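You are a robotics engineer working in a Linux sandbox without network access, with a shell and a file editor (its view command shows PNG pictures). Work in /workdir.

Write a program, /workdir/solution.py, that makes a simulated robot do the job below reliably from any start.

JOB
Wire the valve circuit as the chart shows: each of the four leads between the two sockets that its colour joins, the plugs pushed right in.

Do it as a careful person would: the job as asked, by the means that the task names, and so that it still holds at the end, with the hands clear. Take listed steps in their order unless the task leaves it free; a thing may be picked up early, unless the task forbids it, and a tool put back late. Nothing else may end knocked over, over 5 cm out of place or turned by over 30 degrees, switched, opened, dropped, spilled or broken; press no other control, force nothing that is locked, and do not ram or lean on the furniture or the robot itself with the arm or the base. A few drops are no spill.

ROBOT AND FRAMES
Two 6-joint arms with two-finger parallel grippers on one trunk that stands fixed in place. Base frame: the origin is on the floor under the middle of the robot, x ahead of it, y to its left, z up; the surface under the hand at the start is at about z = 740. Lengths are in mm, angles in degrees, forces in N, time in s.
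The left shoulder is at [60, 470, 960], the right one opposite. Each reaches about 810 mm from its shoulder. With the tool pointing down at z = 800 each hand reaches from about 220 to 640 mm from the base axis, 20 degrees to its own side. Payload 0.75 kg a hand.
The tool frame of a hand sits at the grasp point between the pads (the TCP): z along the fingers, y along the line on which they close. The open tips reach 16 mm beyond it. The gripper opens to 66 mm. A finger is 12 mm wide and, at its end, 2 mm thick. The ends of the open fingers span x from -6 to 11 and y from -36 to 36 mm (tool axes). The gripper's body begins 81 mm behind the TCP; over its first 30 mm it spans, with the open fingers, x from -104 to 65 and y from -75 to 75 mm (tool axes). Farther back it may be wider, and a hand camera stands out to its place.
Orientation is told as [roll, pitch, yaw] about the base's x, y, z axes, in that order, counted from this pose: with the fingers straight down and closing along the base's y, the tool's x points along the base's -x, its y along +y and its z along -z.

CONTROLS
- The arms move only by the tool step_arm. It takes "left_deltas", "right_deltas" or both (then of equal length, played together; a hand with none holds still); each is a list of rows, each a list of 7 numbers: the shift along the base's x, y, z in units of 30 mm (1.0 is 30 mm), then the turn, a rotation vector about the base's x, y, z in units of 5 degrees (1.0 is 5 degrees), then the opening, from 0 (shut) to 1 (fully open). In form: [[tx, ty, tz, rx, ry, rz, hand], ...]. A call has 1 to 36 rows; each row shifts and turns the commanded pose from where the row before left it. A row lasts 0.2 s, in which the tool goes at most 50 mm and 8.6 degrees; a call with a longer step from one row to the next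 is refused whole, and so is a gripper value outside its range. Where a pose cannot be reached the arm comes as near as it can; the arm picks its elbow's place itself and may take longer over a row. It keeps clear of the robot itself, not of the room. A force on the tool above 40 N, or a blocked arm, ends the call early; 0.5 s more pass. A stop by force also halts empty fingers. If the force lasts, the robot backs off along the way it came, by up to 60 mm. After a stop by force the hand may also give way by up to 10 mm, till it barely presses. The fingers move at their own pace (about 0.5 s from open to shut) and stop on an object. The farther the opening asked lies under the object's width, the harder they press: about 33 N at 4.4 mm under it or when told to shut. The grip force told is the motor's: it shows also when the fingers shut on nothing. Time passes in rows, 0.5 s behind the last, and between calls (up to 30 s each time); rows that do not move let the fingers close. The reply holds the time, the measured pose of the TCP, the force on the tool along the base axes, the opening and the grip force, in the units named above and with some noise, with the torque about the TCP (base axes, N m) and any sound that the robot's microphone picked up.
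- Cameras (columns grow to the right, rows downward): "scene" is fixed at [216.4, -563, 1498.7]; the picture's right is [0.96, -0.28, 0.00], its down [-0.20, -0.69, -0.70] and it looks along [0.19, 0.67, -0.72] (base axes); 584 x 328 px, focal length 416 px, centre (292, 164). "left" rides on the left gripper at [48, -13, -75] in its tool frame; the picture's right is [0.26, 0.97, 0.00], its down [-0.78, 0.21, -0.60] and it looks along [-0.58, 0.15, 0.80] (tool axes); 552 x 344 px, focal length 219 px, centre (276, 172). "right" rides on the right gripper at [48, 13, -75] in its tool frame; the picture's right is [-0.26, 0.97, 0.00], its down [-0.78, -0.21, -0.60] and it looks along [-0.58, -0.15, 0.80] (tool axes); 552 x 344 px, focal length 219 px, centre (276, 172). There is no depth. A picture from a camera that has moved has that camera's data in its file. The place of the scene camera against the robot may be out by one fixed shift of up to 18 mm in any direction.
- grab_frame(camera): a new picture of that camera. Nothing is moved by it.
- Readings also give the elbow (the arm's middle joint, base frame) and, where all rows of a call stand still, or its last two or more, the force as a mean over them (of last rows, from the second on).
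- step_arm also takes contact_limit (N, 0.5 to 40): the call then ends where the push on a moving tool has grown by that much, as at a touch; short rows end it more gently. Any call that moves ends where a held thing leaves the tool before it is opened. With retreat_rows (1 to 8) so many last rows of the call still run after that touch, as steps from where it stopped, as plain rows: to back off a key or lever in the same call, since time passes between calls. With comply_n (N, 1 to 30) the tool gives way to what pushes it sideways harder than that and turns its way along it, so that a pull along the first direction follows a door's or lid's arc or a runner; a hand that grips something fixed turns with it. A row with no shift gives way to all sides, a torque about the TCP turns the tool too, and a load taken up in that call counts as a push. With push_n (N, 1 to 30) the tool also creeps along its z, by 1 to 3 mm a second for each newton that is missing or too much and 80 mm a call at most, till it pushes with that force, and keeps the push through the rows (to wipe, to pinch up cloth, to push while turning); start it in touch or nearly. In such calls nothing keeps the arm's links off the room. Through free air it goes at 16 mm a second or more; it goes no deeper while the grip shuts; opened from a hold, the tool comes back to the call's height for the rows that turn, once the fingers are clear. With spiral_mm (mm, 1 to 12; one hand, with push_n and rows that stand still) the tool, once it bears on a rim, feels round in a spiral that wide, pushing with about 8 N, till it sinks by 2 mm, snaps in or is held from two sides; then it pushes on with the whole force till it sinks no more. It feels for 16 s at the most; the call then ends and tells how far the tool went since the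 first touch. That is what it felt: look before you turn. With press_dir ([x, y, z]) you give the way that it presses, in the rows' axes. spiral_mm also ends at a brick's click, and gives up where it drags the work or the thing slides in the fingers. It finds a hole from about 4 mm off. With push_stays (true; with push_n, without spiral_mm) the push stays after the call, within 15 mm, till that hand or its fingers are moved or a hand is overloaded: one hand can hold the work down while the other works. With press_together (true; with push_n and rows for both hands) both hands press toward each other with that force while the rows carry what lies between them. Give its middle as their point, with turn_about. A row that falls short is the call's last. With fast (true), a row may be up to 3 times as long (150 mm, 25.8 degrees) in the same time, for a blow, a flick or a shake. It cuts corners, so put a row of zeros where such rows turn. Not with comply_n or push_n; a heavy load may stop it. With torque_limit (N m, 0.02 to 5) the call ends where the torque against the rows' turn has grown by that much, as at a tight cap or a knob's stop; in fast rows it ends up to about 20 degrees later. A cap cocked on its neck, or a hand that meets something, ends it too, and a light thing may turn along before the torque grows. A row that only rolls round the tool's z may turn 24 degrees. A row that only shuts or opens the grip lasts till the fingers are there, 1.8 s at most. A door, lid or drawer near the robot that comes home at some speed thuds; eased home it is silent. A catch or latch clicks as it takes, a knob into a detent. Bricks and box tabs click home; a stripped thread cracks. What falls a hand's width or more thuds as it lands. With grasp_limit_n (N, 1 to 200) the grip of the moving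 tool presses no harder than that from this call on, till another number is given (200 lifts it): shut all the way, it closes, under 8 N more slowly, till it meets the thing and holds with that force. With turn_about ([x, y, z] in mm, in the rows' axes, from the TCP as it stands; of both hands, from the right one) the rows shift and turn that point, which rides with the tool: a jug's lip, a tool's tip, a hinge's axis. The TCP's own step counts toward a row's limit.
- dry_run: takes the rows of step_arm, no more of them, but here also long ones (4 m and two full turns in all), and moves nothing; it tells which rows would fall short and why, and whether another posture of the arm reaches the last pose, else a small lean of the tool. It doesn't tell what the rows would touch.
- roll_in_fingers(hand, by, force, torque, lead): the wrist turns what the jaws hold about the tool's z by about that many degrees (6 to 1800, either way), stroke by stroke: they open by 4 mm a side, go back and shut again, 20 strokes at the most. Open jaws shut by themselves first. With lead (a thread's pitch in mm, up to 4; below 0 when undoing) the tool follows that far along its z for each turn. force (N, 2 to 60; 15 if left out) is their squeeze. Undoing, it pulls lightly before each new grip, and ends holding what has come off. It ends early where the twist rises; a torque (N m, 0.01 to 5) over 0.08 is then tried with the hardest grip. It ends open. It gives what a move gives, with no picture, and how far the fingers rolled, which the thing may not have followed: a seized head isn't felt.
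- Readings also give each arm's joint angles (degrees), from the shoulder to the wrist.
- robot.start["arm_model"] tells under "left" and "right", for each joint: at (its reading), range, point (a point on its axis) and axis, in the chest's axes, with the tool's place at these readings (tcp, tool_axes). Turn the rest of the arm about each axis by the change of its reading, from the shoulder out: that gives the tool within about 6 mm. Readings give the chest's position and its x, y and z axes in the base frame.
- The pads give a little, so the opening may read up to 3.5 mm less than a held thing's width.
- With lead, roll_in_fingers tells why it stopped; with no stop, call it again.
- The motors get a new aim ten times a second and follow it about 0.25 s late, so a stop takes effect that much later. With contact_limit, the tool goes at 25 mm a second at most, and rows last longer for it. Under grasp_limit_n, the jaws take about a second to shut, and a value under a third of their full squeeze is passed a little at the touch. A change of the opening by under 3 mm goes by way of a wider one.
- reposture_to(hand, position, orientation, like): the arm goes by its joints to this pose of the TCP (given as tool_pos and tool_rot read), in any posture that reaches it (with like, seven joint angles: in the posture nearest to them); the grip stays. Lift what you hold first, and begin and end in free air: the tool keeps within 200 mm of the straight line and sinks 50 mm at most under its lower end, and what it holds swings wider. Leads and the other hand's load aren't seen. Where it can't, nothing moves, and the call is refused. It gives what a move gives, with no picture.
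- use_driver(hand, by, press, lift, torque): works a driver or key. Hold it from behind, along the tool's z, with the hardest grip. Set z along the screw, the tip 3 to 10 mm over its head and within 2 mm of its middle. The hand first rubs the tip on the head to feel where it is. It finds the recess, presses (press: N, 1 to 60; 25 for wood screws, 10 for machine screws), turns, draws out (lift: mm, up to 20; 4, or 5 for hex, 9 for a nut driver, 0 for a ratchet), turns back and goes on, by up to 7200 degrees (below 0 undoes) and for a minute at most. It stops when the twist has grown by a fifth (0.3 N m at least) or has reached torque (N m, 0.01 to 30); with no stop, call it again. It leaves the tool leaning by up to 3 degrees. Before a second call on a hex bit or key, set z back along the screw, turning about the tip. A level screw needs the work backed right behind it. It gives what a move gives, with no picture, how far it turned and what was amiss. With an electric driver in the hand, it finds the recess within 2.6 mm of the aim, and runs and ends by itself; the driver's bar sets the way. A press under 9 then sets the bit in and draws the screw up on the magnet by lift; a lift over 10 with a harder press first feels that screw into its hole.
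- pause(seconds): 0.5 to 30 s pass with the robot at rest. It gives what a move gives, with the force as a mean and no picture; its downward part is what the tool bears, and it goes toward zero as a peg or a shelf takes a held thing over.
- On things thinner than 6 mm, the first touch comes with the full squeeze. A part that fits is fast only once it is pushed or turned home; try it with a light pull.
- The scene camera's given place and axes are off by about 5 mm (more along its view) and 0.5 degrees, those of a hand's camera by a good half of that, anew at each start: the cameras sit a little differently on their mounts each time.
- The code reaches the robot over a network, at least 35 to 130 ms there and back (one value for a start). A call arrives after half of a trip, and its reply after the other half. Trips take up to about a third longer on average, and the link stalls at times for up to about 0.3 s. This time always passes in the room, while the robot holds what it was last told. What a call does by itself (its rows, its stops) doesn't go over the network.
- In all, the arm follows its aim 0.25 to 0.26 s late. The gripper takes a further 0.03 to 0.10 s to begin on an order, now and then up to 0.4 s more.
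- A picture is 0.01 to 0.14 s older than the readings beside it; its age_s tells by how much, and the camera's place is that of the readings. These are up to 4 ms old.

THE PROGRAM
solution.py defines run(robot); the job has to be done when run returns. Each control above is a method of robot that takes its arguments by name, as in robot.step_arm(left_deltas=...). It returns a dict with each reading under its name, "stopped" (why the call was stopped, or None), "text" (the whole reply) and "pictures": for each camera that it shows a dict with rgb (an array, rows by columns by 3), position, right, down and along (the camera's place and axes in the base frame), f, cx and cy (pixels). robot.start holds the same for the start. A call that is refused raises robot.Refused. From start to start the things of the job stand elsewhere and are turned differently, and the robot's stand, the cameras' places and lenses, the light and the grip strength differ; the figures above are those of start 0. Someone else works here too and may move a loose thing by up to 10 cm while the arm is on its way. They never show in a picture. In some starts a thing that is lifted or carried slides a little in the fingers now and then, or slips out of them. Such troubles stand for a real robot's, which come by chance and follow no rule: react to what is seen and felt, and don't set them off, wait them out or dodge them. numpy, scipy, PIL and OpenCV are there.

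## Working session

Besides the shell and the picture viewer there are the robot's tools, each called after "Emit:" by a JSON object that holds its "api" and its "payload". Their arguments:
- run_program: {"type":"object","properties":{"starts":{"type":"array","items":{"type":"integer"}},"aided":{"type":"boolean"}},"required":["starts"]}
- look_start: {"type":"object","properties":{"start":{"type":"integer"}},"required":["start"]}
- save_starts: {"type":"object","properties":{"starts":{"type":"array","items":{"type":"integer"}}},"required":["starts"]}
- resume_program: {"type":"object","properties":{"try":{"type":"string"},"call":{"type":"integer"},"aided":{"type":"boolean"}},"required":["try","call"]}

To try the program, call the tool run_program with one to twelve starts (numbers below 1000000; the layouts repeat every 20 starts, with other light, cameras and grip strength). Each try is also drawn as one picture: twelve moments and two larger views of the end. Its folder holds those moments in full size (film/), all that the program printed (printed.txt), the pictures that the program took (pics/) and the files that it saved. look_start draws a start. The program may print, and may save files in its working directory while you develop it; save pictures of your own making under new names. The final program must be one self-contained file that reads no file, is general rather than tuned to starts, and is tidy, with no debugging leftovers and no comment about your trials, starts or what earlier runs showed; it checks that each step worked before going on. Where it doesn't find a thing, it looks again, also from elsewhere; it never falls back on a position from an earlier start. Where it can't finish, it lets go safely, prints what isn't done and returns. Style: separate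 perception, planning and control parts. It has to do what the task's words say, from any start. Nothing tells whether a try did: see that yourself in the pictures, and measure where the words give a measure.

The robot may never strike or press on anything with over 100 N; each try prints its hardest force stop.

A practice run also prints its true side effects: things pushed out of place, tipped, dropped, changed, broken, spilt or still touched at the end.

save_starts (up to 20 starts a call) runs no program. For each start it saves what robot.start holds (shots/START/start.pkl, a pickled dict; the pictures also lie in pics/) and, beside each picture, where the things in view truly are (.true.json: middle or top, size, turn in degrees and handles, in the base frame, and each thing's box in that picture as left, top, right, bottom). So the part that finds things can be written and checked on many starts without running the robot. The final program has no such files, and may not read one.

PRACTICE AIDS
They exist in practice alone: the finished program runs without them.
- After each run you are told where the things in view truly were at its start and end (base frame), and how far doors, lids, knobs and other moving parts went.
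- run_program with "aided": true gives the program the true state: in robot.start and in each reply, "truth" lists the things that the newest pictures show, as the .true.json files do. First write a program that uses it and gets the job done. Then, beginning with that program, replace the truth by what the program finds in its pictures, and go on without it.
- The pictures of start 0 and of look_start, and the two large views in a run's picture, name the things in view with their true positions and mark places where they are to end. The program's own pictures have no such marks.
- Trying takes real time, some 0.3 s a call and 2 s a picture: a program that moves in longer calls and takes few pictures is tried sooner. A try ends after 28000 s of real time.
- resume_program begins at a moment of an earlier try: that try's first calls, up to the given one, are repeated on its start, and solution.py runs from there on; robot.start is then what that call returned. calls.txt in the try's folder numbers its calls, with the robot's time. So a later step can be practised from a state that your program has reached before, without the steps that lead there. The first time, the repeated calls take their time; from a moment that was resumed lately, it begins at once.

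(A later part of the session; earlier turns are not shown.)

```bash
cd /workdir && cat src/d_plug.py src/d_seen.py src/e_model.py
```

```text
def colour_share(rgb, colour, ground):
    """How surely each pixel has a lead's colour, from 0 to 1; ground is the table's colour."""
    r, g, b = np.moveaxis((rgb + 6.0) / (ground + 6.0), -1, 0)
    if colour == "red":
        lead = np.log(r / g) - np.maximum(np.log(g / b) - 0.25, 0.0) * 1.6
        return np.clip(lead / 0.9, 0, 1)
    if colour == "green":
        return np.clip(np.log(g / np.maximum(r, b)) / 0.55, 0, 1)
    if colour == "blue":
        return np.clip((np.log(b / np.maximum(r, g)) - 0.3) / 0.55, 0, 1)
    top, low = np.maximum(np.maximum(r, g), b), np.minimum(np.minimum(r, g), b)
    return np.clip((0.58 - top) / 0.24, 0, 1) * np.clip((0.26 - top + low) / 0.12, 0, 1)


@dataclass
class View:
    """A picture with what is needed to measure in it."""
    picture: Picture
    camera: Pose
    tool: Pose
    ground: np.ndarray    # the table's colour
    on_rail: bool         # whether the camera's pose comes from the rail in this very picture

    @cached_property
    def shares(self):
        return {name: colour_share(self.picture.rgb, name, self.ground).astype(np.float32) for name in COLOURS}

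    @cached_property
    def foreign_shares(self):
        """For each colour, how surely each pixel has one of the others."""
        return {name: np.max([self.shares[other] for other in COLOURS if other != name], axis=0) for name in COLOURS}

    def shows(self, points):
        ahead = (points - self.camera.p) @ self.camera.R[:, 2] > 1
        return bool(np.all(ahead & self.picture.shows(self.picture.project(self.camera, points))))

    def sample(self, points, image):
        """An image's values where the points show; 0 where they are hidden."""
        pixels = self.picture.project(self.camera, points)
        return self.picture.sample(pixels, image) * self.picture.shows(pixels)


def hull_of(picture, camera, points):
    return cv2.convexHull(picture.project(camera, points).astype(np.float32))


def outline_of(picture, camera, pose, parts):
    """Points on the joint outline of convex parts, in the parts' own frame, and their normals in the picture."""
    hulls = [hull_of(picture, camera, pose(part)) for part in parts]
    points, normals = [], []
    for part, own in zip(parts, hulls):
        pixels = picture.project(camera, pose(part))
        order = cv2.convexHull(pixels.astype(np.float32), returnPoints=False).ravel()
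        for a, b in zip(order, np.roll(order, -1)):
            edge = pixels[b] - pixels[a]
            count = int(np.clip(round(np.linalg.norm(edge) / 1.5), 1, 60))
            for share in (np.arange(count) + 0.5) / count:
                pixel = tuple(pixels[a] + share * edge)
                if all(hull is own or cv2.pointPolygonTest(hull, pixel, True) < -1.5 for hull in hulls):
                    points.append(part[a] + share * (part[b] - part[a]))
                    normals.append([edge[1], -edge[0]])
    return np.array(points).reshape(-1, 3), unit(np.array(normals).reshape(-1, 2))


@dataclass
class Fit:
    pose: Pose
    covariance: np.ndarray
    points: np.ndarray    # where the outline was found, in the thing's own frame
    share: float          # of the outline that was found


def fit_outline(picture, camera, outline, accept, prior, spread, reach):
    """Pose of a thing from the edges near outline(pose), or None."""
    pose, blur = prior, 0.0
    weight = np.linalg.inv(block_diag(spread, 0.25 ** 2))
    for widest in (reach, 0.5 * reach + 0.75, 2.0, 1.5):
        points, normals = outline(pose)
        if len(points) < 12:
            return None
        pixels = picture.project(camera, pose(points))
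        offsets, found = find_edges(picture, pixels, normals, widest, accept)
        if found.sum() < 12:
            return None
        points, normals = points[found], normals[found]
        edges = pixels[found] + normals * offsets[found, None]
        for _ in range(4):
            miss = ((edges - picture.project(camera, pose(points))) * normals).sum(axis=1) - blur
            trust = 1 / (1 + (miss / (0.45 * widest)) ** 2) ** 2 / 0.6 ** 2
            jacobian = -np.einsum("ni,nij->nj", normals, picture.pose_jacobian(camera, pose(points), pose.p))
            jacobian = np.column_stack([jacobian, np.ones(len(points))])
            covariance = np.linalg.inv(weight + jacobian.T * trust @ jacobian)
            step = covariance @ (jacobian.T @ (trust * miss) + weight @ np.r_[pose.step_to(prior), -blur])
            pose, blur = pose.moved(step[:6]), blur + step[6]
    good = np.abs(miss) < 0.9
    fit = Fit(pose, covariance[:6, :6], points[good], good.sum() / len(found))
    fit.debug = (edges, miss, blur, points, normals)
    return fit


def fit_fingers(picture, mount, opening):
    """The camera's pose in the tool's frame from the outline of the open fingers, or None."""
    def outline(pose):
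        ends = [finger[:2].reshape(-1, 3) for finger in finger_sections(opening)]
        points, normals = outline_of(picture, mount, pose, ends)
        return points[points[:, 2] > -22], normals[points[:, 2] > -22]

    def accept(inner, outer):
        return inner.max(axis=2) < np.minimum(100, 0.7 * outer.max(axis=2))

    fit = fit_outline(picture, mount, outline, accept, IDENTITY,
                      np.diag([3.0] * 3 + [0.05] * 3) ** 2, 18.0)
    return fit.pose.inverse() @ mount if fit is not None and fit.share > 0.6 else None


def fit_plug(view, colour, prior, spread, reach, front=np.inf):
    """A plug's pose near the prior from its outline, as far forward as front; or None."""
    picture, camera, ground = view.picture, view.camera, view.ground

    def outline(pose):
        points, normals = outline_of(picture, camera, pose, [plug_rings(PLUG_BODY), plug_rings(PLUG_SLEEVE)])
        used = (points[:, 0] > -24) & (points[:, 0] < front)
        return points[used], normals[used]

    def accept(inner, outer):
        clear = (colour_share(outer, colour, ground) < 0.45) & ((outer / ground).max(axis=-1) > 0.45)
        return clear & (colour_share(inner, colour, ground) > 0.55)

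    return fit_outline(picture, camera, outline, accept, prior, spread, reach)


def plug_likeness(view, colour, centres, axis):
    """How well plugs lying at the centres along an axis explain the colours seen: 1 at best."""
    picture, camera = view.picture, view.camera
    own, foreign = view.shares[colour], view.foreign_shares[colour]
    across = unit(np.cross(axis, centres - camera.p))
    sight = np.abs(unit(centres - camera.p) @ axis)
    overhang = PLUG_RADIUS * sight / np.sqrt(1.001 - sight ** 2)

    def share(places, wanted, beyond=0.0):
        x, y = np.array(places, float).T
        x = x + beyond * overhang[:, None]
        pixels = picture.project(camera, centres[:, None] + x[..., None] * axis + y[:, None] * across[:, None])
        value = picture.sample(pixels, own)
        known = picture.shows(pixels) * (1 - picture.sample(pixels, foreign) * wanted)
        return (((value if wanted else 1 - value) * known).sum(axis=1) + 0.5 * (1 - known).sum(axis=1)) / len(places)

    body = share(list(itertools.product(range(-12, 13, 4), (-3.8, 0, 3.8))), True)
    sleeve = share([(-19, 0), (-22, 0), (-25, 0), (-29, 0)], True, -0.5)
    beside = share(list(itertools.product(range(-12, 13, 6), (-10, 10))), False)
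    ahead = share(list(itertools.product((19.5, 23, 27), (-3.5, 0, 3.5))), False, 1.0)
    behind = share(list(itertools.product((-20, -24, -28), (-6.5, 6.5))), False, -1.0)
    return 1 - 1.6 * (1 - body) - 0.4 * (1 - sleeve) - 0.7 * (1 - beside) - 0.5 * (1 - ahead) - 0.35 * (1 - behind)


LYING_SPREAD = np.diag([8.0, 8.0, 0.8, 1.5, 1.5, 15.0]) ** 2


@dataclass(eq=False)
class Plug:
    """A plug that lies on the table."""
    colour: str
    pose: Pose
    likeness: float

    @property
    def y(self):
        return self.pose.p[1]

    def distance(self, other):
        return np.linalg.norm(self.pose.p - other.pose.p)

    def matches(self, other):
        """Whether both are the same plug, lying as it did."""
        return self.colour == other.colour and self.distance(other) < 13 and abs(self.pose.step_to(other.pose)[5]) < 12

    def overlaps(self, other):
        along, across, _ = np.abs(other.pose.inverse()(self.pose.p))
        return along < 28 and across < 9


def on_bench(points):
    """Whether places on the table lie before or beside the modules."""
    x, y = points[..., 0], np.abs(points[..., 1])
    return (x > -350) & (y < 390) & (x < np.select([y < MODULE_Y[0] + FACE_HALF_WIDTH, y < 285], [-6, 45], 110))


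def table_colour(picture, camera):
    """The table's colour in this picture, or None."""
    x, y = np.meshgrid(np.linspace(-300, -20, 40), np.linspace(-340, 340, 70))
    points = np.stack([x, y, np.full_like(x, TABLE_Z)], axis=-1)
    pixels = picture.project(camera, points)
    colours = picture.sample(pixels)[picture.shows(pixels) & ((points - camera.p) @ camera.R[:, 2] > 1)]
    return np.median(colours, axis=0) if len(colours) >= 20 else None


def plug_places(view, colour):
    """Places on the table, 2 mm apart, near which something of this colour is about as thick as a plug."""
    picture, camera = view.picture, view.camera
    mask = (view.shares[colour] > 0.5) & (picture.hidden == 0)
    depth = cv2.distanceTransform(mask.astype(np.uint8), cv2.DIST_L2, 5)
    places = picture.on_level(camera, np.argwhere(depth > 2)[:, ::-1].astype(float), LYING_Z)
    thickness = depth[depth > 2] * ((places - camera.p) @ camera.R[:, 2]) / picture.f
    cores = places[(thickness > 4.0) & (thickness < 14.0) & on_bench(places)]
    cells = np.unique(np.round(cores[:, :2] / 2.0), axis=0)
    cells = np.unique((cells[:, None] + np.array([[0, 0], [2, 0], [-2, 0], [0, 2], [0, -2]])).reshape(-1, 2), axis=0)
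    return np.column_stack([2.0 * cells, np.full(len(cells), LYING_Z)])[:20000]


def find_plugs(view, colour):
    """The plugs of a colour that lie on the table."""
    centres, yaws = plug_places(view, colour), np.arange(0.0, 360.0, 10.0)
    if not len(centres):
        return []
    likeness = np.array([plug_likeness(view, colour, centres, rotation([0, 0, yaw])[:, 0]) for yaw in yaws])
    fitted = []
    for _ in range(12):
        turn, place = np.unravel_index(likeness.argmax(), likeness.shape)
        if likeness[turn, place] < 0.3:
            break
        guess = lying_plug(*centres[place, :2], yaws[turn])
        reach = 3.0 * view.picture.f / np.linalg.norm(guess.p - view.camera.p) + 1.0
        fit = fit_plug(view, colour, guess, LYING_SPREAD, reach)
        if fit is not None and fit.share > 0.35 and on_bench(fit.pose.p):
            fitted.append(Plug(colour, fit.pose, plug_likeness(view, colour, fit.pose.p[None], fit.pose.R[:, 0])[0]))
        alike = np.cos(np.radians(yaws - yaws[turn])) > 0.8
        likeness[np.ix_(alike, np.linalg.norm(centres - guess.p, axis=1) < 7)] = 0
    plugs = []
    for plug in sorted(fitted, key=lambda plug: -plug.likeness):
        if plug.likeness > 0.3 and not any(plug.overlaps(better) for better in plugs):
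            plugs.append(plug)
    return plugs


def refit_plug(view, colour, pose, spread):
    """A lying plug's pose near an earlier one, or None."""
    fit = fit_plug(view, colour, pose, spread, 5.0)
    return fit.pose if fit is not None and fit.share > 0.3 else None


def fit_held_plug(view, colour, held):
    """The plug's pose in the tool's frame, near an earlier one, or None. It can only slide between the pads."""
    axes = block_diag(view.tool.R, view.tool.R)
    spread = axes @ np.diag([4.0, 0.4, 1.5, 0.3, 6.0, 0.5]) ** 2 @ axes.T
    fit = fit_plug(view, colour, view.tool @ held, spread, 7.0)
    if fit is not None: debug('held', held.step_to(view.tool.inverse() @ fit.pose), round(fit.share, 2))
    return view.tool.inverse() @ fit.pose if fit is not None and fit.share > 0.2 else None


def plug_depth(view, colour, socket):
    """How deep the pin of a plug of this colour is in the socket; None if no such plug shows there."""
    spread = np.diag([6.0, 0.7, 0.4, 0.3, 1.5, 1.5]) ** 2
    front = 5.0 if colour == "black" else np.inf    # a black plug's front merges with the socket
    fits = [fit_plug(view, colour, plug_in_socket(socket, depth), spread, 4.0, front) for depth in (PIN_LENGTH, 11.0, 6.0)]
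    depths = [(fit.share, fit.pose(PIN_TIP)[0]) for fit in fits
              if fit is not None and fit.share > 0.35 and (np.abs(fit.points[:, 0]) > 14).sum() >= 7]
    return max((pair for pair in depths if pair[1] < PIN_LENGTH + 2.5), default=(0.0, None))[1]


# How much red, green and blue a line of each colour takes from the paper.
INKS = unit(np.array([[0.45, 1.0, 1.0], [1.0, 1.0, 1.0], [1.0, 0.9, 0.45], [1.0, 0.7, 0.95]]))


def chart_face(view):
    """The chart that leans behind the modules, seen square on at about a pixel a mm, with its paper at 1; NaN where hidden."""
    y, up = np.meshgrid(np.arange(380.0, -380.0, -1.0), np.arange(350.0, 110.0, -1.0))
    lean = np.radians(25.0)
    pixels = view.picture.project(view.camera, np.stack([110 + up * np.sin(lean), y, TABLE_Z + up * np.cos(lean)], axis=-1))
    face = view.picture.sample(pixels)
    palest = face.min(axis=2)
    paper = np.maximum(np.median(face[palest >= np.percentile(palest, 92)], axis=0), 1.0)
    return np.where(view.picture.shows(pixels)[..., None], face / paper, np.nan)


def chart_dots(face):
    """The dots from which a line runs down over the paper: (contrast, column, row, box colour, line colour)."""
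    smooth = cv2.GaussianBlur(face, (5, 5), 2.0)
    around = np.array([np.roll(smooth, shift, (0, 1)) for shift in ((0, 13), (0, -13), (9, 9), (9, -9), (11, 0))])
    contrast = np.linalg.norm(around - smooth, axis=3).min(axis=0) - np.linalg.norm(around[0] - around[1], axis=2)
    peaks = (contrast > 0.33) & (contrast == ndimage.maximum_filter(np.nan_to_num(contrast), 21))
    for row, column in np.argwhere(peaks[:-45, 20:-20]) + [0, 20]:
        below = face[row + 28:row + 42, column - 15:column + 16].mean(axis=0)
        paper = np.median(below, axis=0)
        ink = 1 - below[9 + below[9:22].sum(axis=1).argmin()] / np.maximum(paper, 0.01)
        if np.abs(paper - 1).max() < 0.13 and np.linalg.norm(ink) > 0.25:
            yield contrast[row, column], column, row, around[:2, row, column].mean(axis=0), COLOURS[np.argmax(INKS @ ink)]


def read_chart(view, module_hues):
    """The (socket, colour) pairs that the chart shows: two dots side by side in a box of a module's colour."""
    dots = sorted(chart_dots(chart_face(view)), key=lambda dot: dot[1])
    pairs = []
    for module in range(len(MODULE_Y)):
        own = [dot for dot in dots for distances in [np.linalg.norm(module_hues - unit(dot[3]), axis=1)]
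               if distances.argmin() == module and distances.min() < 0.14]
        couples = [(left[0] + right[0], left[4], right[4]) for left, right in itertools.combinations(own, 2)
                   if 30 < right[1] - left[1] < 62 and abs(right[2] - left[2]) < 8]
        if couples:
            pairs += zip((2 * module, 2 * module + 1), max(couples)[1:])
    return pairs


def trace_lead(view, plug):
    """Poses along a lying plug's lead, 5 mm apart from its sleeve on, as far as it shows. Their x points to the plug."""
    own = cv2.GaussianBlur(view.shares[plug.colour], (0, 0), 0.8)
    bends = np.arange(-15.0, 15.1, 1.5)
    place, heading = plug.pose(-22 * FORWARD), plug.pose.heading
    poses, unseen = [], 0
    while len(poses) < 24 and unseen < 4:
        poses.append(lying_plug(*place[:2], heading))
        angles = np.radians(heading + np.outer(bends, np.arange(0.5, 5)))
        arcs = place - 5 * np.cumsum(np.stack([np.cos(angles), np.sin(angles), 0 * angles], axis=-1), axis=1)
        arcs[..., 2] = LEAD_Z
        score = view.sample(arcs, own).mean(axis=1) - 0.004 * np.abs(bends)
        best = score.argmax()
        unseen = unseen + 1 if score[best] < 0.25 else 0
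        place, heading = arcs[best, 0], heading + bends[best]
    return poses[:max(3, len(poses) - unseen)]


def is_crossed(view, plug):
    """Whether a lead shows across a lying plug."""
    def shows_along(first, last, y, share):
        return np.sum(view.sample(plug.pose(np.outer(np.arange(first, last), FORWARD) + y * LEFT), share) > 0.55) >= 2

    foreign = view.foreign_shares[plug.colour]
    any_lead = np.maximum(foreign, view.shares[plug.colour])
    return shows_along(-20, 10, 0, foreign) or all(shows_along(-16, 33, y, any_lead) for y in (-11, 11))


def foreign_between_fingers(view, colour):
    """Whether a lead of another colour shows between the fingertips. A black one cannot be told from the fingers."""
    gap = view.tool(np.array(list(itertools.product(range(-2, 9, 2), range(-9, 10), (8, 14))), float))
    return any(np.sum(view.sample(gap, view.shares[name]) > 0.55) > 8 for name in set(COLOURS) - {colour, "black"})


class Room:
    """How much bare table there is round each place, in a view from above, with one plug and its lead left out."""
    CORNER, CELL, SHAPE = np.array([-360.0, -420.0]), 2.0, (240, 420)

    def __init__(self, view, plug):
        self.lead = trace_lead(view, plug)
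        places = self.CORNER + self.CELL * np.moveaxis(np.indices(self.SHAPE), 0, -1)
        points = np.dstack([places, np.full(self.SHAPE, LEAD_Z)])
        on_plug = self._near(view, points, plug.pose(np.outer(np.arange(-24, 33, 2), FORWARD)), 10.0)
        on_lead = self._near(view, points, np.array([pose.p for pose in self.lead]), 8.0)
        blocked = ~on_bench(points) | ~view.picture.shows(view.picture.project(view.camera, points))
        for name, share in view.shares.items():
            own = on_plug | on_lead if name == plug.colour else on_plug & (name == "black")
            blocked |= (view.sample(points, share) > 0.35) & ~own
        self.room = self.CELL * ndimage.distance_transform_edt(~blocked)

    @staticmethod
    def _near(view, points, spine, radius):
        """Which points of the table lie near the spine, as the camera sees it."""
        spine = view.picture.on_level(view.camera, view.picture.project(view.camera, spine), LEAD_Z)
        return KDTree(spine).query(points, distance_upper_bound=radius)[0] < radius

    def __call__(self, points):
        cells = (points[..., :2] - self.CORNER) / self.CELL
        return ndimage.map_coordinates(self.room, np.moveaxis(cells, -1, 0), order=1)

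class Kinematics:
    """An arm's six joints, in the base frame."""

    def __init__(self, model, chest):
        self.joints = [i for i, axis in enumerate(model["axis"]) if np.linalg.norm(axis) > 0.5]
        self.zero = np.array(model["at"])[self.joints]
        self.limits = np.array(model["range"])[self.joints]
        self.axes = unit(np.array(model["axis"])[self.joints]) @ chest.R.T
        self.points = chest(np.array(model["point"])[self.joints])
        self.tool = chest @ Pose(Rotation.from_matrix(np.transpose(model["tool_axes"])).as_matrix(),
                                 np.array(model["tcp"], float))
        self.shoulder, elbow, wrist = self.points[[1, 2, 4]]
        self.wrist = self.tool.inverse()(wrist)
        self.length = np.linalg.norm(elbow - self.shoulder) + np.linalg.norm(wrist - elbow)

    def chain(self, q):
        """Tool pose, and the joints' axes and points."""
        turns = rotation(self.axes * (q - self.zero)[:, None])
        link, axes, points = IDENTITY, [], []
        for turn, axis, point in zip(turns, self.axes, self.points):
            axes.append(link.R @ axis)
            points.append(link(point))
            link = link @ Pose(turn, point - turn @ point)
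        return link @ self.tool, np.array(axes), np.array(points)

    def pose(self, q):
        return self.chain(q)[0]

    def jacobian(self, q, point=None):
        """Shift of a point of the tool (mm) and turn of the tool (degrees) per degree of each joint."""
        tool, axes, points = self.chain(q)
        return np.vstack([np.radians(np.cross(axes, (tool.p if point is None else point) - points)).T, axes.T])

    def load(self, q):
        """The lever on each joint of a weight in the hand, in a measure of about 1 at the shoulder."""
        tool, axes, points = self.chain(q)
        return np.radians(np.cross(axes, tool([0, 0, -110.0]) - points))[:, 2] / 10.0

    def solve(self, goal, q):
        """Joint angles near q for the pose, or None."""
        for _ in range(40):
            tool, axes, points = self.chain(q)
            miss = tool.step_to(goal)
            if np.abs(miss).max() < 0.005:
                return q
            jacobian = np.vstack([np.radians(np.cross(axes, tool.p - points)).T, axes.T])
            step = np.linalg.solve(jacobian.T @ jacobian + 1e-3 * np.eye(6), jacobian.T @ miss)
            q = q + step * min(1.0, 20.0 / np.abs(step).max())
        return None


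class Calibration:
    """Kalman estimate of the rail's place and of what the arms' readings leave out.

    Per arm these are the joints' zero errors, their bending under weight, and the camera's seat on the hand.
    """
    ARM_SPREAD = np.r_[1.5, 1.0, 1.0, 4.0, 3.0, 3.0, [0.4] * 2, [1.5] * 2, [3.0] * 3, [0.3] * 3]
    PICTURE_NOISE = np.diag([0.5, 0.5, 0.5, 0.15, 0.15, 0.15]) ** 2

    def __init__(self, kinematics):
        self.kinematics = kinematics
        self.parts = {"left": slice(4, 20), "right": slice(20, 36)}
        self.state = np.r_[530.0, 0.0, TABLE_HEIGHT - TABLE_Z, 0.0, np.zeros(32)]
        self.covariance = np.diag(np.r_[40.0, 100.0, 0.3, 6.0, self.ARM_SPREAD, self.ARM_SPREAD]) ** 2

    @property
    def rail(self):
        return self._rail(self.state)

    @staticmethod
    def _rail(state):
        return Pose(rotation([0, 0, state[3]]), state[:3])

    def joint_error(self, side, q, state=None):
        errors = (self.state if state is None else state)[self.parts[side]]
        return errors[:6] + np.r_[0, errors[6:10], 0] * self.kinematics[side].load(q)

    def true_tool(self, side, q, state=None):
        state = self.state if state is None else state
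        return self._rail(state).inverse() @ self.kinematics[side].pose(q + self.joint_error(side, q, state))

    def true_mount(self, side, mount, state=None):
        return mount.moved((self.state if state is None else state)[self.parts[side]][10:])

    def seat_camera(self, side, shift):
        """Take in how far the camera truly sits from its given place on the hand."""
        index = np.r_[self.parts[side]][10:13]
        total = self.covariance[np.ix_(index, index)] + 0.4 ** 2 * np.eye(3)
        gain = self.covariance[:, index] @ np.linalg.inv(total)
        self.state = self.state + gain @ (shift - self.state[index])
        self.covariance = self.covariance - gain @ total @ gain.T

    def _camera(self, side, q, mount, state):
        return self.true_tool(side, q, state) @ self.true_mount(side, mount, state)

    def _linearise(self, side, q, mount, state):
        camera = self._camera(side, q, mount, state)
        jacobian = np.zeros((6, len(state)))
        for k in np.r_[:4, self.parts[side]]:
            jacobian[:, k] = camera.step_to(self._camera(side, q, mount, state + 0.01 * np.eye(len(state))[k])) / 0.01
        return camera, jacobian

    def predict(self, side, q, mount):
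        """The camera's pose in the rail's frame and its covariance."""
        camera, jacobian = self._linearise(side, q, mount, self.state)
        return camera, jacobian @ self.covariance @ jacobian.T + self.PICTURE_NOISE

    def learn(self, side, q, mount, camera, covariance):
        state = self.state
        for _ in range(3):
            expected, jacobian = self._linearise(side, q, mount, state)
            total = jacobian @ self.covariance @ jacobian.T + covariance + self.PICTURE_NOISE
            gain = self.covariance @ jacobian.T @ np.linalg.inv(total)
            state = self.state + gain @ (expected.step_to(camera) + jacobian @ (state - self.state))
        self.state = state
        self.covariance = self.covariance - gain @ total @ gain.T
```

```bash
cd /workdir && cat src/f_plan.py
```

```text
class Bench:
    """What is known of the wiring, the plugs on the table and those in the sockets."""

    def __init__(self):
        self.hues = np.zeros((4, 3))    # of the modules' fronts
        self.votes = Counter()          # (socket, colour), as read from the chart
        self.lying = []
        self.missed = []                # lying plugs that a look from close by did not bear out
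        self.taken = set()              # sockets

    def note_chart(self, view):
        hues = unit(face_colours(view.picture, view.camera) / view.ground)
        self.hues = np.where(np.isnan(hues), self.hues, hues)
        self.votes.update(read_chart(view, self.hues))

    @property
    def wiring(self):
        """Each socket's colour; None until the chart has shown two sockets for every lead."""
        wiring = {int(socket): colour for (socket, colour), _ in reversed(self.votes.most_common())}
        return wiring if Counter(wiring.values()) == Counter(2 * COLOURS) else None

    @property
    def all_found(self):
        return sum(not self.doubt(plug) for plug in self.lying) + len(self.taken) == len(SOCKETS)

    def doubt(self, plug):
        """How often the plug was looked for in vain where it seems to lie."""
        return sum(plug.matches(missed) for missed in self.missed)

    def sockets(self, colour):
        """A lead's two sockets, from left to right."""
        return sorted(socket for socket, wanted in self.wiring.items() if wanted == colour)

    def open_sockets(self, colour):
        return [socket for socket in self.sockets(colour) if socket not in self.taken]

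    def plugs(self, colour):
        """A lead's lying plugs, from left to right."""
        return sorted((plug for plug in self.lying if plug.colour == colour), key=lambda plug: -plug.y)

    def forget(self, plug):
        self.lying = [other for other in self.lying if other is not plug]

    def note_plugs(self, view):
        """Bring the list of lying plugs up to date; returns those that this view shows."""
        wanted = {colour: len(self.open_sockets(colour)) if self.wiring else 2 for colour in COLOURS}
        seen = [plug for colour in COLOURS if wanted[colour] for plug in find_plugs(view, colour)
                if not self._in_socket(view, plug)]
        lying = []
        for colour in COLOURS:
            fresh = [plug for plug in seen if plug.colour == colour]
            unseen = [old for old in self.plugs(colour) if all(old.distance(new) > 20 for new in fresh)]
            for old in unseen:
                in_sight = view.shows(old.pose(np.outer([-35, -15, 0, 15, 25], FORWARD)))
                old.likeness *= 0.4 if in_sight else 0.97
            plugs = [plug for plug in fresh + unseen if plug.likeness > 0.2]
            lying += sorted(plugs, key=lambda plug: self.doubt(plug) / 2 - plug.likeness)[:wanted[colour]]
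        self.lying = lying
        debug('seen', [(p.colour, p.pose.p[:2].round(), round(p.pose.heading), round(float(p.likeness), 2)) for p in seen])
        return seen

    def find_again(self, plug, view):
        """The plug as a new view shows it, if it still lies as it did; else None."""
        new = next((seen for seen in self.note_plugs(view) if seen.matches(plug)), None)
        if new is None:
            self.forget(plug)
            self.missed.append(plug)
        return new

    def _in_socket(self, view, plug):
        """Whether what looks like a lying plug is one in a socket, on the same line of sight."""
        sight = unit(plug.pose.p - view.camera.p)
        return any(np.linalg.norm(np.cross(SOCKETS[socket] - x * FORWARD - view.camera.p, sight)) < 13
                   for socket in self.taken if self.wiring[socket] == plug.colour for x in (5, 20, 35))


# ======================================================================================
# Planning
# ======================================================================================

GRASP_OPENING, LOOK_OPENING = 20.0, 30.0
WIDEST_SPAN = 320.0    # between the plugs of a lead, before the one drags the other
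BESIDE = 36.0          # how far a lying plug has to be from a lead that hangs from its socket
ROW_END = SOCKET_Y[0] + BESIDE


@dataclass
class Task:
    """Bring a plug to a socket; or else out of the way, to about the y aside."""
    plug: Plug
    socket: int = None
    aside: float = None


class Schedule:
    """Chooses the order of the leads and the next plug to move.

    A lead is never laid over plugs that are still to go in: these are first moved beyond an end of the row.
    """
    MOST_MOVES_ASIDE = 6    # for each lead

    def __init__(self, bench, planner):
        self.bench, self.planner = bench, planner
        self.moves_aside = Counter()
        self.order = min(itertools.permutations(COLOURS), key=self._cost)

    def _places(self, colour):
        return np.array([plug.y for plug in self.bench.plugs(colour)] or SOCKET_Y[self.bench.sockets(colour)])

    def _in_span(self, colour, places):
        """Whether a lead with its plugs at these y lies where the lead of this colour will hang."""
        left, right = SOCKET_Y[self.bench.sockets(colour)]
        return places.min() < left + BESIDE and places.max() > right - BESIDE

    def _cost(self, order):
        """Of the moves aside that an order needs, of dragging leads far, and of changing hands among many leads."""
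        cost = 0.0
        for k, colour in enumerate(order):
            places = self._places(colour)
            first = next((j for j in range(k) if self._in_span(order[j], places)), None)
            if first is not None:
                side = np.sign(places.mean())
                laid_over = sum(side * (self._places(other).mean() - places.mean()) > 0 for other in order[first:k])
                moved = side * np.maximum(side * places, ROW_END)
                cost += 10 * laid_over + np.sum((moved != places) + ((moved - places) / 250) ** 2)
                places = moved
            sockets = SOCKET_Y[self.bench.sockets(colour)][:len(places)]
            middle = np.array([self.planner.middle])
            crowd = sum(self._in_span(other, middle) for other in order[:k])
            cost += np.sum(((sockets - places) / 250) ** 2 + 0.7 * crowd * ((places - middle) * (sockets - middle) < 0))
        return cost

    def _clearing(self, colour, waiting):
        """The first task that clears a lead's span or frees a cornered plug, or None. The last lead goes farthest."""
        moves = []
        for other in reversed(waiting):
            places = self._places(other)
            side = 1 if places.mean() > 0 else -1
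            if self.moves_aside[other] < self.MOST_MOVES_ASIDE:
                moves += [(plug, side) for plug in self.bench.plugs(other)[::side]
                          if (self._in_span(colour, places) and side * plug.y < ROW_END) or self._cornered(plug)]
        if not moves:
            return None
        plug, side = moves[0]
        return Task(plug, aside=side * (ROW_END + 15 + 36 * sum(later == side for _, later in moves[1:])))

    def _cornered(self, plug):
        """Whether a plug lies so close by an end of the row that it is hard to take even now."""
        return (abs(plug.y) > SOCKET_Y[0] and plug.pose.p[0] > -45 and not self.bench.doubt(plug)
                and not self.planner.grasps(plug.pose))

    def _trouble(self, task):
        """Cost of twisting or stretching the lead, or of burying its other plug."""
        plug, y = task.plug, SOCKET_Y[task.socket]
        mates = [other for other in self.bench.plugs(plug.colour) if other is not plug]
        if not mates:
            return abs(plug.y - y) / 300
        mate, mate_socket = mates[0], sum(self.bench.sockets(plug.colour)) - task.socket
        twisted = (plug.y - mate.y) * (y - SOCKET_Y[mate_socket]) < 0
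        direct = self.planner.direct(plug, task.socket) is not None
        end = y if direct else self.planner.middle
        passes = (plug.y - mate.y) * (end - mate.y) < 0
        twist = 2.0 if twisted else 3.5 * passes
        stretch = max(0.0, abs(end - mate.y) - WIDEST_SPAN) / 40
        return twist + stretch + (burial(task.socket, mate.pose) if direct else 0.8)

    def next_task(self):
        """What to do with which plug, or None if none is known to lie on the table."""
        colours = [colour for colour in self.order if self.bench.plugs(colour)]
        if not colours:
            return None
        colour, *waiting = colours
        tasks = [Task(plug, socket) for plug in self.bench.plugs(colour) for socket in self.bench.open_sockets(colour)]
        return self._clearing(colour, waiting) or min(
            tasks, key=lambda task: self._trouble(task) + 4 * self.bench.doubt(task.plug))


def burial(socket, plug):
    """How much a plug in the socket, and the lead that hangs from it, would hinder taking a lying plug."""
    x, y, _ = np.moveaxis(plug.p - SOCKETS[socket], -1, 0)
    return np.maximum(0.0, 1 - np.abs(y) / 45) * np.interp(x, [-220, -110, -70], [4.0, 6.0, 12.0])


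@dataclass
class Grasp:
    """How a hand takes a lying plug. A negative pitch leans it back; turn 180 takes the plug the other way round."""
    side: str
    pitch: float
    roll: float = 0.0
    turn: float = 0.0

    def tool(self, plug):
        """The tool's pose with the pads beside the plug's middle and the fingertips on the table."""
        lean = rotation([0, 0, plug.heading + self.turn]) @ rotation([self.roll, 0, 0]) @ rotation([0, self.pitch, 0])
        tool = Pose(lean @ TOOL_DOWN, plug.p - lean @ TOOL_DOWN @ PAD)
        return tool.shifted(tool.R[:, 2] * -tip_height(tool, GRASP_OPENING) / tool.R[2, 2])

    @cached_property
    def held(self):
        """The plug's pose in the tool's frame."""
        plug = lying_plug(0.0, 0.0, 0.0)
        return between_pads(self.tool(plug), plug)


@dataclass
class Step:
    """Take a plug and put it into a socket, or else lay it down on a spot."""
    cost: float
    plug: Plug
    grasp: Grasp
    socket: int = None
    spot: Pose = None


def tip_height(tool, opening):
    return tool(finger_sections(opening)[:, 0].reshape(-1, 3))[:, 2].min() - TABLE_Z


def between_pads(tool, plug):
    """The plug's pose in the tool's frame once the pads have centred and aligned it."""
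    held = tool.inverse() @ plug
    axis = unit(held.R[:, 0] * [1, 0, 1])
    across = LEFT * -np.sign(axis[0])
    return Pose(np.column_stack([axis, across, np.cross(axis, across)]), held.p * [1, 0, 1])


def hand_points(opening):
    """Points on the fingers and on the gripper's body, in the tool's frame."""
    sections = finger_sections(opening)
    fingers = [sections[:, :-1] + share * np.diff(sections, axis=1) for share in np.arange(0, 1, 0.125)]
    body = itertools.product(np.linspace(-104, 65, 9), np.linspace(-75, 75, 7), [-81.0])
    return np.vstack([np.reshape(fingers, (-1, 3)), list(body)])


class Planner:
    """Chooses the hand for a task, how it leans, and where it lays a plug down."""
    PITCHES = {-12.0: 0.0, -20.0: 0.3, -4.0: 0.5, -28.0: 1.2, 12.0: 2.0}    # with their costs
    DEAREST_DIRECT = 4.5
    # Boxes round the modules, their fittings and the chart: least and greatest corner.
    FIXED = [[[0, -243, TABLE_Z], [90, 243, FACE_TOP]], [[14, -243, 0], [90, 243, 62]],
             [[150, -330, 0], [330, 330, 270]]]
    # The bare table that a lying plug needs round these places on its axis.
    FOOTPRINT = np.array([(-40, 5), (-30, 6), (-20, 10), (-10, 18), (0, 20), (10, 18), (21, 10), (32, 8)], float).T

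    def __init__(self, calibration, bench):
        self.calibration, self.bench = calibration, bench

    @property
    def middle(self):
        """The y before the robot, where a plug can change hands."""
        return self.calibration.rail.inverse()([400.0, 0.0, 0.0])[1]

    def clearance(self, points):
        plugs = [[SOCKETS[socket] - [44, 6, 6], SOCKETS[socket] + [0, 6, 6]] for socket in self.bench.taken]
        least, greatest = np.array(self.FIXED + plugs).transpose(1, 0, 2)[:, :, None]
        return np.linalg.norm(np.maximum(np.maximum(least - points, points - greatest), 0), axis=2).min()

    def strain(self, side, tool):
        """Cost of stretching the arm to a pose; infinite where it is too short."""
        arm = self.calibration.kinematics[side]
        spare = arm.length - np.linalg.norm(self.calibration.rail(tool(arm.wrist)) - arm.shoulder, axis=-1)
        return np.where(spare > 16.0, (np.maximum(0.0, 75.0 - spare) / 40.0) ** 2, np.inf)

    def allows(self, side, tool, opening):
        """Whether the arm and the things on the table allow a pose."""
        if np.isinf(self.strain(side, tool)) or self.clearance(tool(hand_points(opening))) < 2.0:
            return False
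        arm = self.calibration.kinematics[side]
        q = arm.solve(self.calibration.rail @ tool, arm.zero)
        return q is not None and all(q > arm.limits[:, 0] + 9) and all(q < arm.limits[:, 1] - [9, 3, 9, 9, 9, 9])

    def _cheapest(self, side, options, opening):
        """Of (cost, tool pose, choice), the cheapest allowed as (cost, choice)."""
        options = [(cost + self.strain(side, tool), tool, choice) for cost, tool, choice in options]
        for cost, tool, choice in sorted(options, key=lambda option: option[0]):
            if self.allows(side, tool, opening):
                return cost, choice
        return np.inf, None

    def grasps(self, plug, turn=0.0):
        """The best grasp for each hand and pitch that work, as (cost, grasp), the cheapest first."""
        found = []
        for side, (pitch, cost) in itertools.product(SIDES, self.PITCHES.items()):
            grasps = [Grasp(side, pitch, roll, turn) for roll in (0.0, 10.0, -10.0, 18.0, -18.0)]
            options = [(cost + (grasp.roll / 11) ** 2, grasp.tool(plug), grasp) for grasp in grasps]
            found.append(self._cheapest(side, options, GRASP_OPENING))
        return sorted((option for option in found if option[1]), key=lambda option: option[0])

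    def roll_for(self, side, held, socket):
        """How far to lean the hand sideways at a socket, with the cost."""
        return self._cheapest(side, [((roll / 22) ** 2, plug_in_socket(socket, roll=roll) @ held.inverse(), roll)
                                     for roll in np.arange(-30.0, 31.0, 10.0)], LOOK_OPENING)

    def direct(self, plug, socket):
        """The cheapest step in which one hand takes a plug to a socket, or None."""
        steps = [Step(cost + self.roll_for(grasp.side, grasp.held, socket)[0], plug, grasp, socket)
                 for cost, grasp in self.grasps(plug.pose)]
        return min((step for step in steps if step.cost < self.DEAREST_DIRECT), key=lambda step: step.cost, default=None)

    def crowding(self, spots, plug, room):
        """Cost of laying a plug on spots among the other plugs and the leads."""
        along, needed = self.FOOTPRINT
        bare = np.array([room(spots(x * FORWARD)) / radius for x, radius in zip(along, needed)]).min(axis=0)
        cost = np.interp(bare, [0.0, 0.6, 1.0, 1.8], [12.0, 5.0, 1.0, 0.0])
        cost = cost + sum(burial(socket, spots) for socket in self.bench.taken)
        mates = [other.pose for other in self.bench.plugs(plug.colour) if other is not plug]
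        mates += [plug_in_socket(socket) for socket in self.bench.sockets(plug.colour) if socket in self.bench.taken]
        for mate in mates:
            span = np.linalg.norm(spots(-60 * FORWARD) - mate(-60 * FORWARD), axis=-1)
            cost = cost + np.maximum(0.0, span - WIDEST_SPAN) / 40
            cost = cost + 1.5 * ((spots.p[..., 1] - mate.p[1]) * (plug.y - mate.p[1]) < 0)
        return cost

    def _unsuited(self, spots, task):
        """Cost of spots for what a task wants of them."""
        x, y, _ = spots.p.T
        if task.socket is None:
            beyond = np.sign(task.aside) * y > ROW_END + 10
            return np.where(beyond, np.abs(y - task.aside) / 60 + np.abs(x + 90) / 150, np.inf)
        onward = np.inf
        for side in SIDES:
            held = Grasp(side, -20.0).held
            onward = np.minimum(onward, self.roll_for(side, held, task.socket)[0] + self.strain(side, spots @ held.inverse()))
        cost = onward + np.abs(x + 110) / 150
        for other in set(self.bench.open_sockets(task.plug.colour)) - {task.socket}:
            cost += burial(other, spots) + 1.5 * ((y - SOCKET_Y[other]) * (SOCKET_Y[task.socket] - SOCKET_Y[other]) < 0)
        return cost

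    def _spot_for(self, task, grasp, room):
        """Where to lay the plug down with this grasp, with the cost."""
        x, y = np.mgrid[-230:21:10.0, -370:371:8.0].reshape(2, -1)
        options = []
        for yaw in (-60, 60) if grasp.turn else (-25, 0, 25):
            spots = lying_plug(x, y, yaw)
            costs = (self.strain(grasp.side, spots @ grasp.held.inverse()) + self.crowding(spots, task.plug, room)
                     + self._unsuited(spots, task) + np.abs(y - task.plug.y) / 500 + abs(yaw) / 100)
            options += [(costs[k], lying_plug(x[k], y[k], yaw)) for k in np.argsort(costs)[:12] if np.isfinite(costs[k])]
        for cost, spot in sorted(options, key=lambda option: option[0]):
            if self.allows(grasp.side, spot @ grasp.held.inverse(), LOOK_OPENING) and (
                    task.socket is None or self.direct(Plug(task.plug.colour, spot, 1.0), task.socket)):
                return cost, spot
        return np.inf, None

    def shift(self, task, room):
        """The step that lays a plug out of the way, or where a hand can take it to its socket; or None."""
        for turn in (0.0, 180.0):
            steps = [Step(cost + more, task.plug, grasp, spot=spot) for cost, grasp in self.grasps(task.plug.pose, turn)[:3]
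                     for more, spot in [self._spot_for(task, grasp, room)] if spot]
            if steps:
                return min(steps, key=lambda step: step.cost)
        return None

    def swing(self, step):
        """A tool pose high behind the spot, at which the lead's loop hangs clear of the other leads; or None."""
        spans = [np.linalg.norm(mate.pose.p - step.spot.p) for mate in self.bench.plugs(step.plug.colour)]
        high = (step.spot @ step.grasp.held.inverse()).shifted(210 * UP - 50 * FORWARD)
        return high if spans and max(spans) < 160 and self.allows(step.grasp.side, high, LOOK_OPENING) else None

    def pull(self, plug, room):
        """The step that draws a plug to a free place by its lead, which it grasps as if a plug lay there; or None."""
        steps = []
        for k, place in list(enumerate(room.lead))[2::3]:
            length = 22.0 + 5 * k
            bare = min(room(place(np.outer([-12, 0, 12], LEFT)))) / 8
            pinched = Plug(plug.colour, place, 1.0)
            effort = np.interp(bare, [0.0, 1.0], [8.0, 0.0]) + length / 40 + 6 * self.bench.doubt(pinched)
            for cost, grasp in (self.grasps(place) or self.grasps(place, 180.0))[:1]:
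                for swing, distance in itertools.product(range(-60, 61, 20), range(60, 141, 20)):
                    heading = place.heading + swing
                    end = lying_plug(*lying_plug(*place.p[:2], heading)(-distance * FORWARD)[:2], heading)
                    trailing = Pose(end.R, end(length * FORWARD)[None])
                    more = (self.strain(grasp.side, grasp.tool(end)) + self.crowding(trailing, plug, room)[0]
                            + abs(swing) / 80 + abs(end.heading) / 80 + distance / 150 + 20 * (end.p[0] < -300))
                    steps.append(Step(effort + cost + more, pinched, grasp, spot=end))
        return next((step for step in sorted(steps, key=lambda step: step.cost)[:60]
                     if self.allows(step.grasp.side, step.grasp.tool(step.spot), LOOK_OPENING)), None)

    def way(self, start, goal, opening, held=None):
        """Poses that lead from start to goal above the plugs, the leads and the modules."""
        points = hand_points(opening)
        points = points if held is None else np.vstack([points, held(np.outer([-26, 0, 32], FORWARD))])
        for height in (45.0, 70.0, 100.0):
            first, last = (pose.shifted(UP * max(0.0, height - pose.p[2])) for pose in (start, goal))
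            step = first.step_to(last)
            if all(self.clearance(first.moved(step * share)(points)) > 10 for share in np.linspace(0, 1, 12)):
                break
        return [first] * int(first.p[2] > start.p[2] + 3) + [last] * int(last.p[2] > goal.p[2] + 3) + [goal]
```

```bash
cd /workdir && cat src/g_arm.py
```

```text
# ======================================================================================
# Control
# ======================================================================================

class Failure(Exception):
    """The job cannot be finished."""


class Setback(Exception):
    """A step did not work."""


class Hindered(Setback):
    """A plug cannot be taken where it lies."""


class Arm:
    """Moves one hand to true poses and looks through its camera.

    A joint comes to rest within SLACK of its aim less its droop, on the side that it came from.
    """
    SLACK = np.array([0.23, 0.8, 0.55, 0.1, 0.15, 0.35])
    DROOP = np.array([0.0, 1.5, 0.5, 2.0, 2.0, 0.0])
    STIFFNESS = np.array([1.6, 2.4, 3.0, 0.9, 2.1, 1.0])    # N m per degree

    def __init__(self, robot, side, calibration):
        self.robot, self.side, self.calibration = robot, side, calibration
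        self.kinematics = calibration.kinematics[side]
        self._read(robot.start)
        picture = Picture(robot.start["pictures"][side])
        self.mount = self.kinematics.pose(self.q).inverse() @ picture.read_pose
        self.ground = np.median(picture.rgb, axis=(0, 1))
        self.aim = self._rest_aim(self.q)
        self.grip = self.opening
        self.trim = IDENTITY    # what the last picture adds to the calibrated pose
        self.camera_seated = self.rail_found = False

    def _read(self, reply):
        self.opening = reply[f"{self.side}_opening"]
        self.q = np.array(reply[f"{self.side}_joint angles"])[self.kinematics.joints]
        self._refine(tool_pose(reply[f"{self.side}_tool_pos"], reply[f"{self.side}_tool_rot"]))

    def _refine(self, read_tool):
        q = self.kinematics.solve(read_tool, self.q)
        self.q = self.q if q is None else q

    def _rest_aim(self, q):
        return q + self.DROOP * self.kinematics.load(q)

    @property
    def tool(self):
        return self.calibration.true_tool(self.side, self.q) @ self.trim

    def _jacobian(self, q, point):
        """Motion of a point of the tool per degree of each joint."""
        q = q + self.calibration.joint_error(self.side, q)
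        axes = self.calibration.rail.R.T
        return block_diag(axes, axes) @ self.kinematics.jacobian(q, self.kinematics.pose(q)(point))

    def _joints_for(self, goal, near):
        """The joints' readings with the tool truly at the goal."""
        q = self.kinematics.solve(self.calibration.rail @ goal @ self.trim.inverse(), near)
        if q is None:
            raise Setback(f"the {self.side} arm does not reach its goal")
        return q - self.calibration.joint_error(self.side, q)

    def _run(self, aims, stride, learn, opening=None, rest=1):
        """Play straight lines through the aims (joint angles), then learn from where the arm came to rest."""
        self.grip = self.grip if opening is None else opening
        grip = [min(1.0, self.grip / FULL_OPENING)]
        rows, aim, expected = [], self.aim, self.q
        for target in aims:
            pose = self.kinematics.pose(aim)
            step = pose.step_to(self.kinematics.pose(target))
            count = max(1, int(np.ceil(max(np.linalg.norm(step[:3]) / stride, np.linalg.norm(step[3:]) / 7.5))))
            rows += [list(step / count / np.repeat([30.0, 5.0], 3)) + grip] * count
            for k in range(1, count + 1):
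                aim = self.kinematics.solve(pose.moved(step * k / count), aim)
                if aim is None:
                    raise Setback(f"the {self.side} arm cannot follow its path")
                middle = 2 * aim - self._rest_aim(aim)
                expected = np.clip(expected, middle - self.SLACK, middle + self.SLACK)
        rows += [[0.0] * 6 + grip] * rest
        for first in range(0, len(rows), 36):
            reply = self.robot.step_arm(**{f"{self.side}_deltas": rows[first:first + 36]})
            self._read(reply)
            if reply["stopped"]:
                self.aim = self._rest_aim(self.q)
                raise Setback(f"the {self.side} arm was stopped: {reply['stopped']}")
        self.aim = aim + learn * (self.q - expected)

    def _lead(self, q, start, end):
        """The aim at q that takes up the slack for going from start to end."""
        step = self.kinematics.pose(start).step_to(self.kinematics.pose(end))
        turns = np.linalg.lstsq(self.kinematics.jacobian(q), step, rcond=1e-4)[0]
        return self._rest_aim(q) + self.SLACK * np.clip(turns / 0.2, -1, 1)

    def go(self, *goals, opening=None, stride=30.0):
        """Through free air by way of the goals."""
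        path = [self.q]
        for goal in goals:
            path.append(self._joints_for(goal, path[-1]))
        aims = [self._lead(path[0], *path[:2])] + [self._lead(end, start, end) for start, end in zip(path, path[1:])]
        self._run(aims, stride, 1.0, opening)

    def steer(self, goal, point, direction, learn=0.5, opening=None):
        """A short, exact step of a point of the tool along a line of approach, turning no joint against it."""
        jacobian = self._jacobian(self.q, point)
        wanted = np.r_[goal(point) - self.tool(point), self.tool.step_to(goal)[3:]]
        way = np.sign(np.linalg.solve(jacobian, wanted + np.r_[12 * direction, 0, 0, 0]))
        weight = block_diag(np.eye(3) - 0.8 * np.outer(direction, direction), 0.35 * np.eye(3))
        q = self.q + way * nnls(weight @ jacobian * way, weight @ wanted)[0]
        self._run([self._rest_aim(q) + self.SLACK * way], 5.0, learn, opening)

    def press(self, point, direction, force, advance):
        """Aim so that the soft joints, that much farther on, give a force along the direction alone."""
        jacobian = self._jacobian(self.q, point)
        turns = np.linalg.solve(jacobian, np.r_[direction, 0, 0, 0])
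        torque = np.degrees(jacobian[:3].T @ direction) * force / 1000
        aim = self._rest_aim(self.q + advance * turns) + self.SLACK * np.sign(turns) + torque / self.STIFFNESS
        self._run([aim], 5.0, 0.0, rest=2)

    def relax(self):
        """Take all force off the tool without moving it."""
        self._run([self._rest_aim(self.q)], 12.0, 0.0)

    def set_opening(self, opening):
        self._run([], 1.0, 0.0, opening, rest=3)

    def look(self, taken):
        """Take a picture; the rail in it refines the calibration. taken are the sockets with a plug."""
        picture = Picture(self.robot.grab_frame(camera=self.side)["pictures"][self.side])
        self._refine(picture.read_pose @ self.mount.inverse())
        calibration = self.calibration
        if not self.camera_seated and self.opening > 60:
            seat = fit_fingers(picture, self.mount, self.opening)
            if seat is not None:
                calibration.seat_camera(self.side, seat.p - self.mount.p)
                self.camera_seated = True
        picture.hide_fingers(calibration.true_mount(self.side, self.mount), self.opening)
        prior, spread = calibration.predict(self.side, self.q, self.mount)
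        rough = match_sockets(picture, prior, spread) if np.diag(spread)[:3].max() > 3.5 ** 2 else prior
        fit = track_rail(picture, prior, spread, rough, taken) if rough else None
        on_rail = fit is not None and (self.rail_found or fit.whole)
        if on_rail:
            self.rail_found = True
            calibration.learn(self.side, self.q, self.mount, fit.measured, fit.covariance)
        mount = calibration.true_mount(self.side, self.mount)
        if on_rail:
            self.trim = calibration.true_tool(self.side, self.q).inverse() @ fit.camera @ mount.inverse()
        debug('look', self.side, fit and (fit.edges, fit.whole, prior.step_to(fit.camera), self.trim.p))
        camera = self.tool @ mount
        ground = table_colour(picture, camera)
        self.ground = self.ground if ground is None else ground
        return record(View(picture, camera, self.tool, self.ground, on_rail))
```

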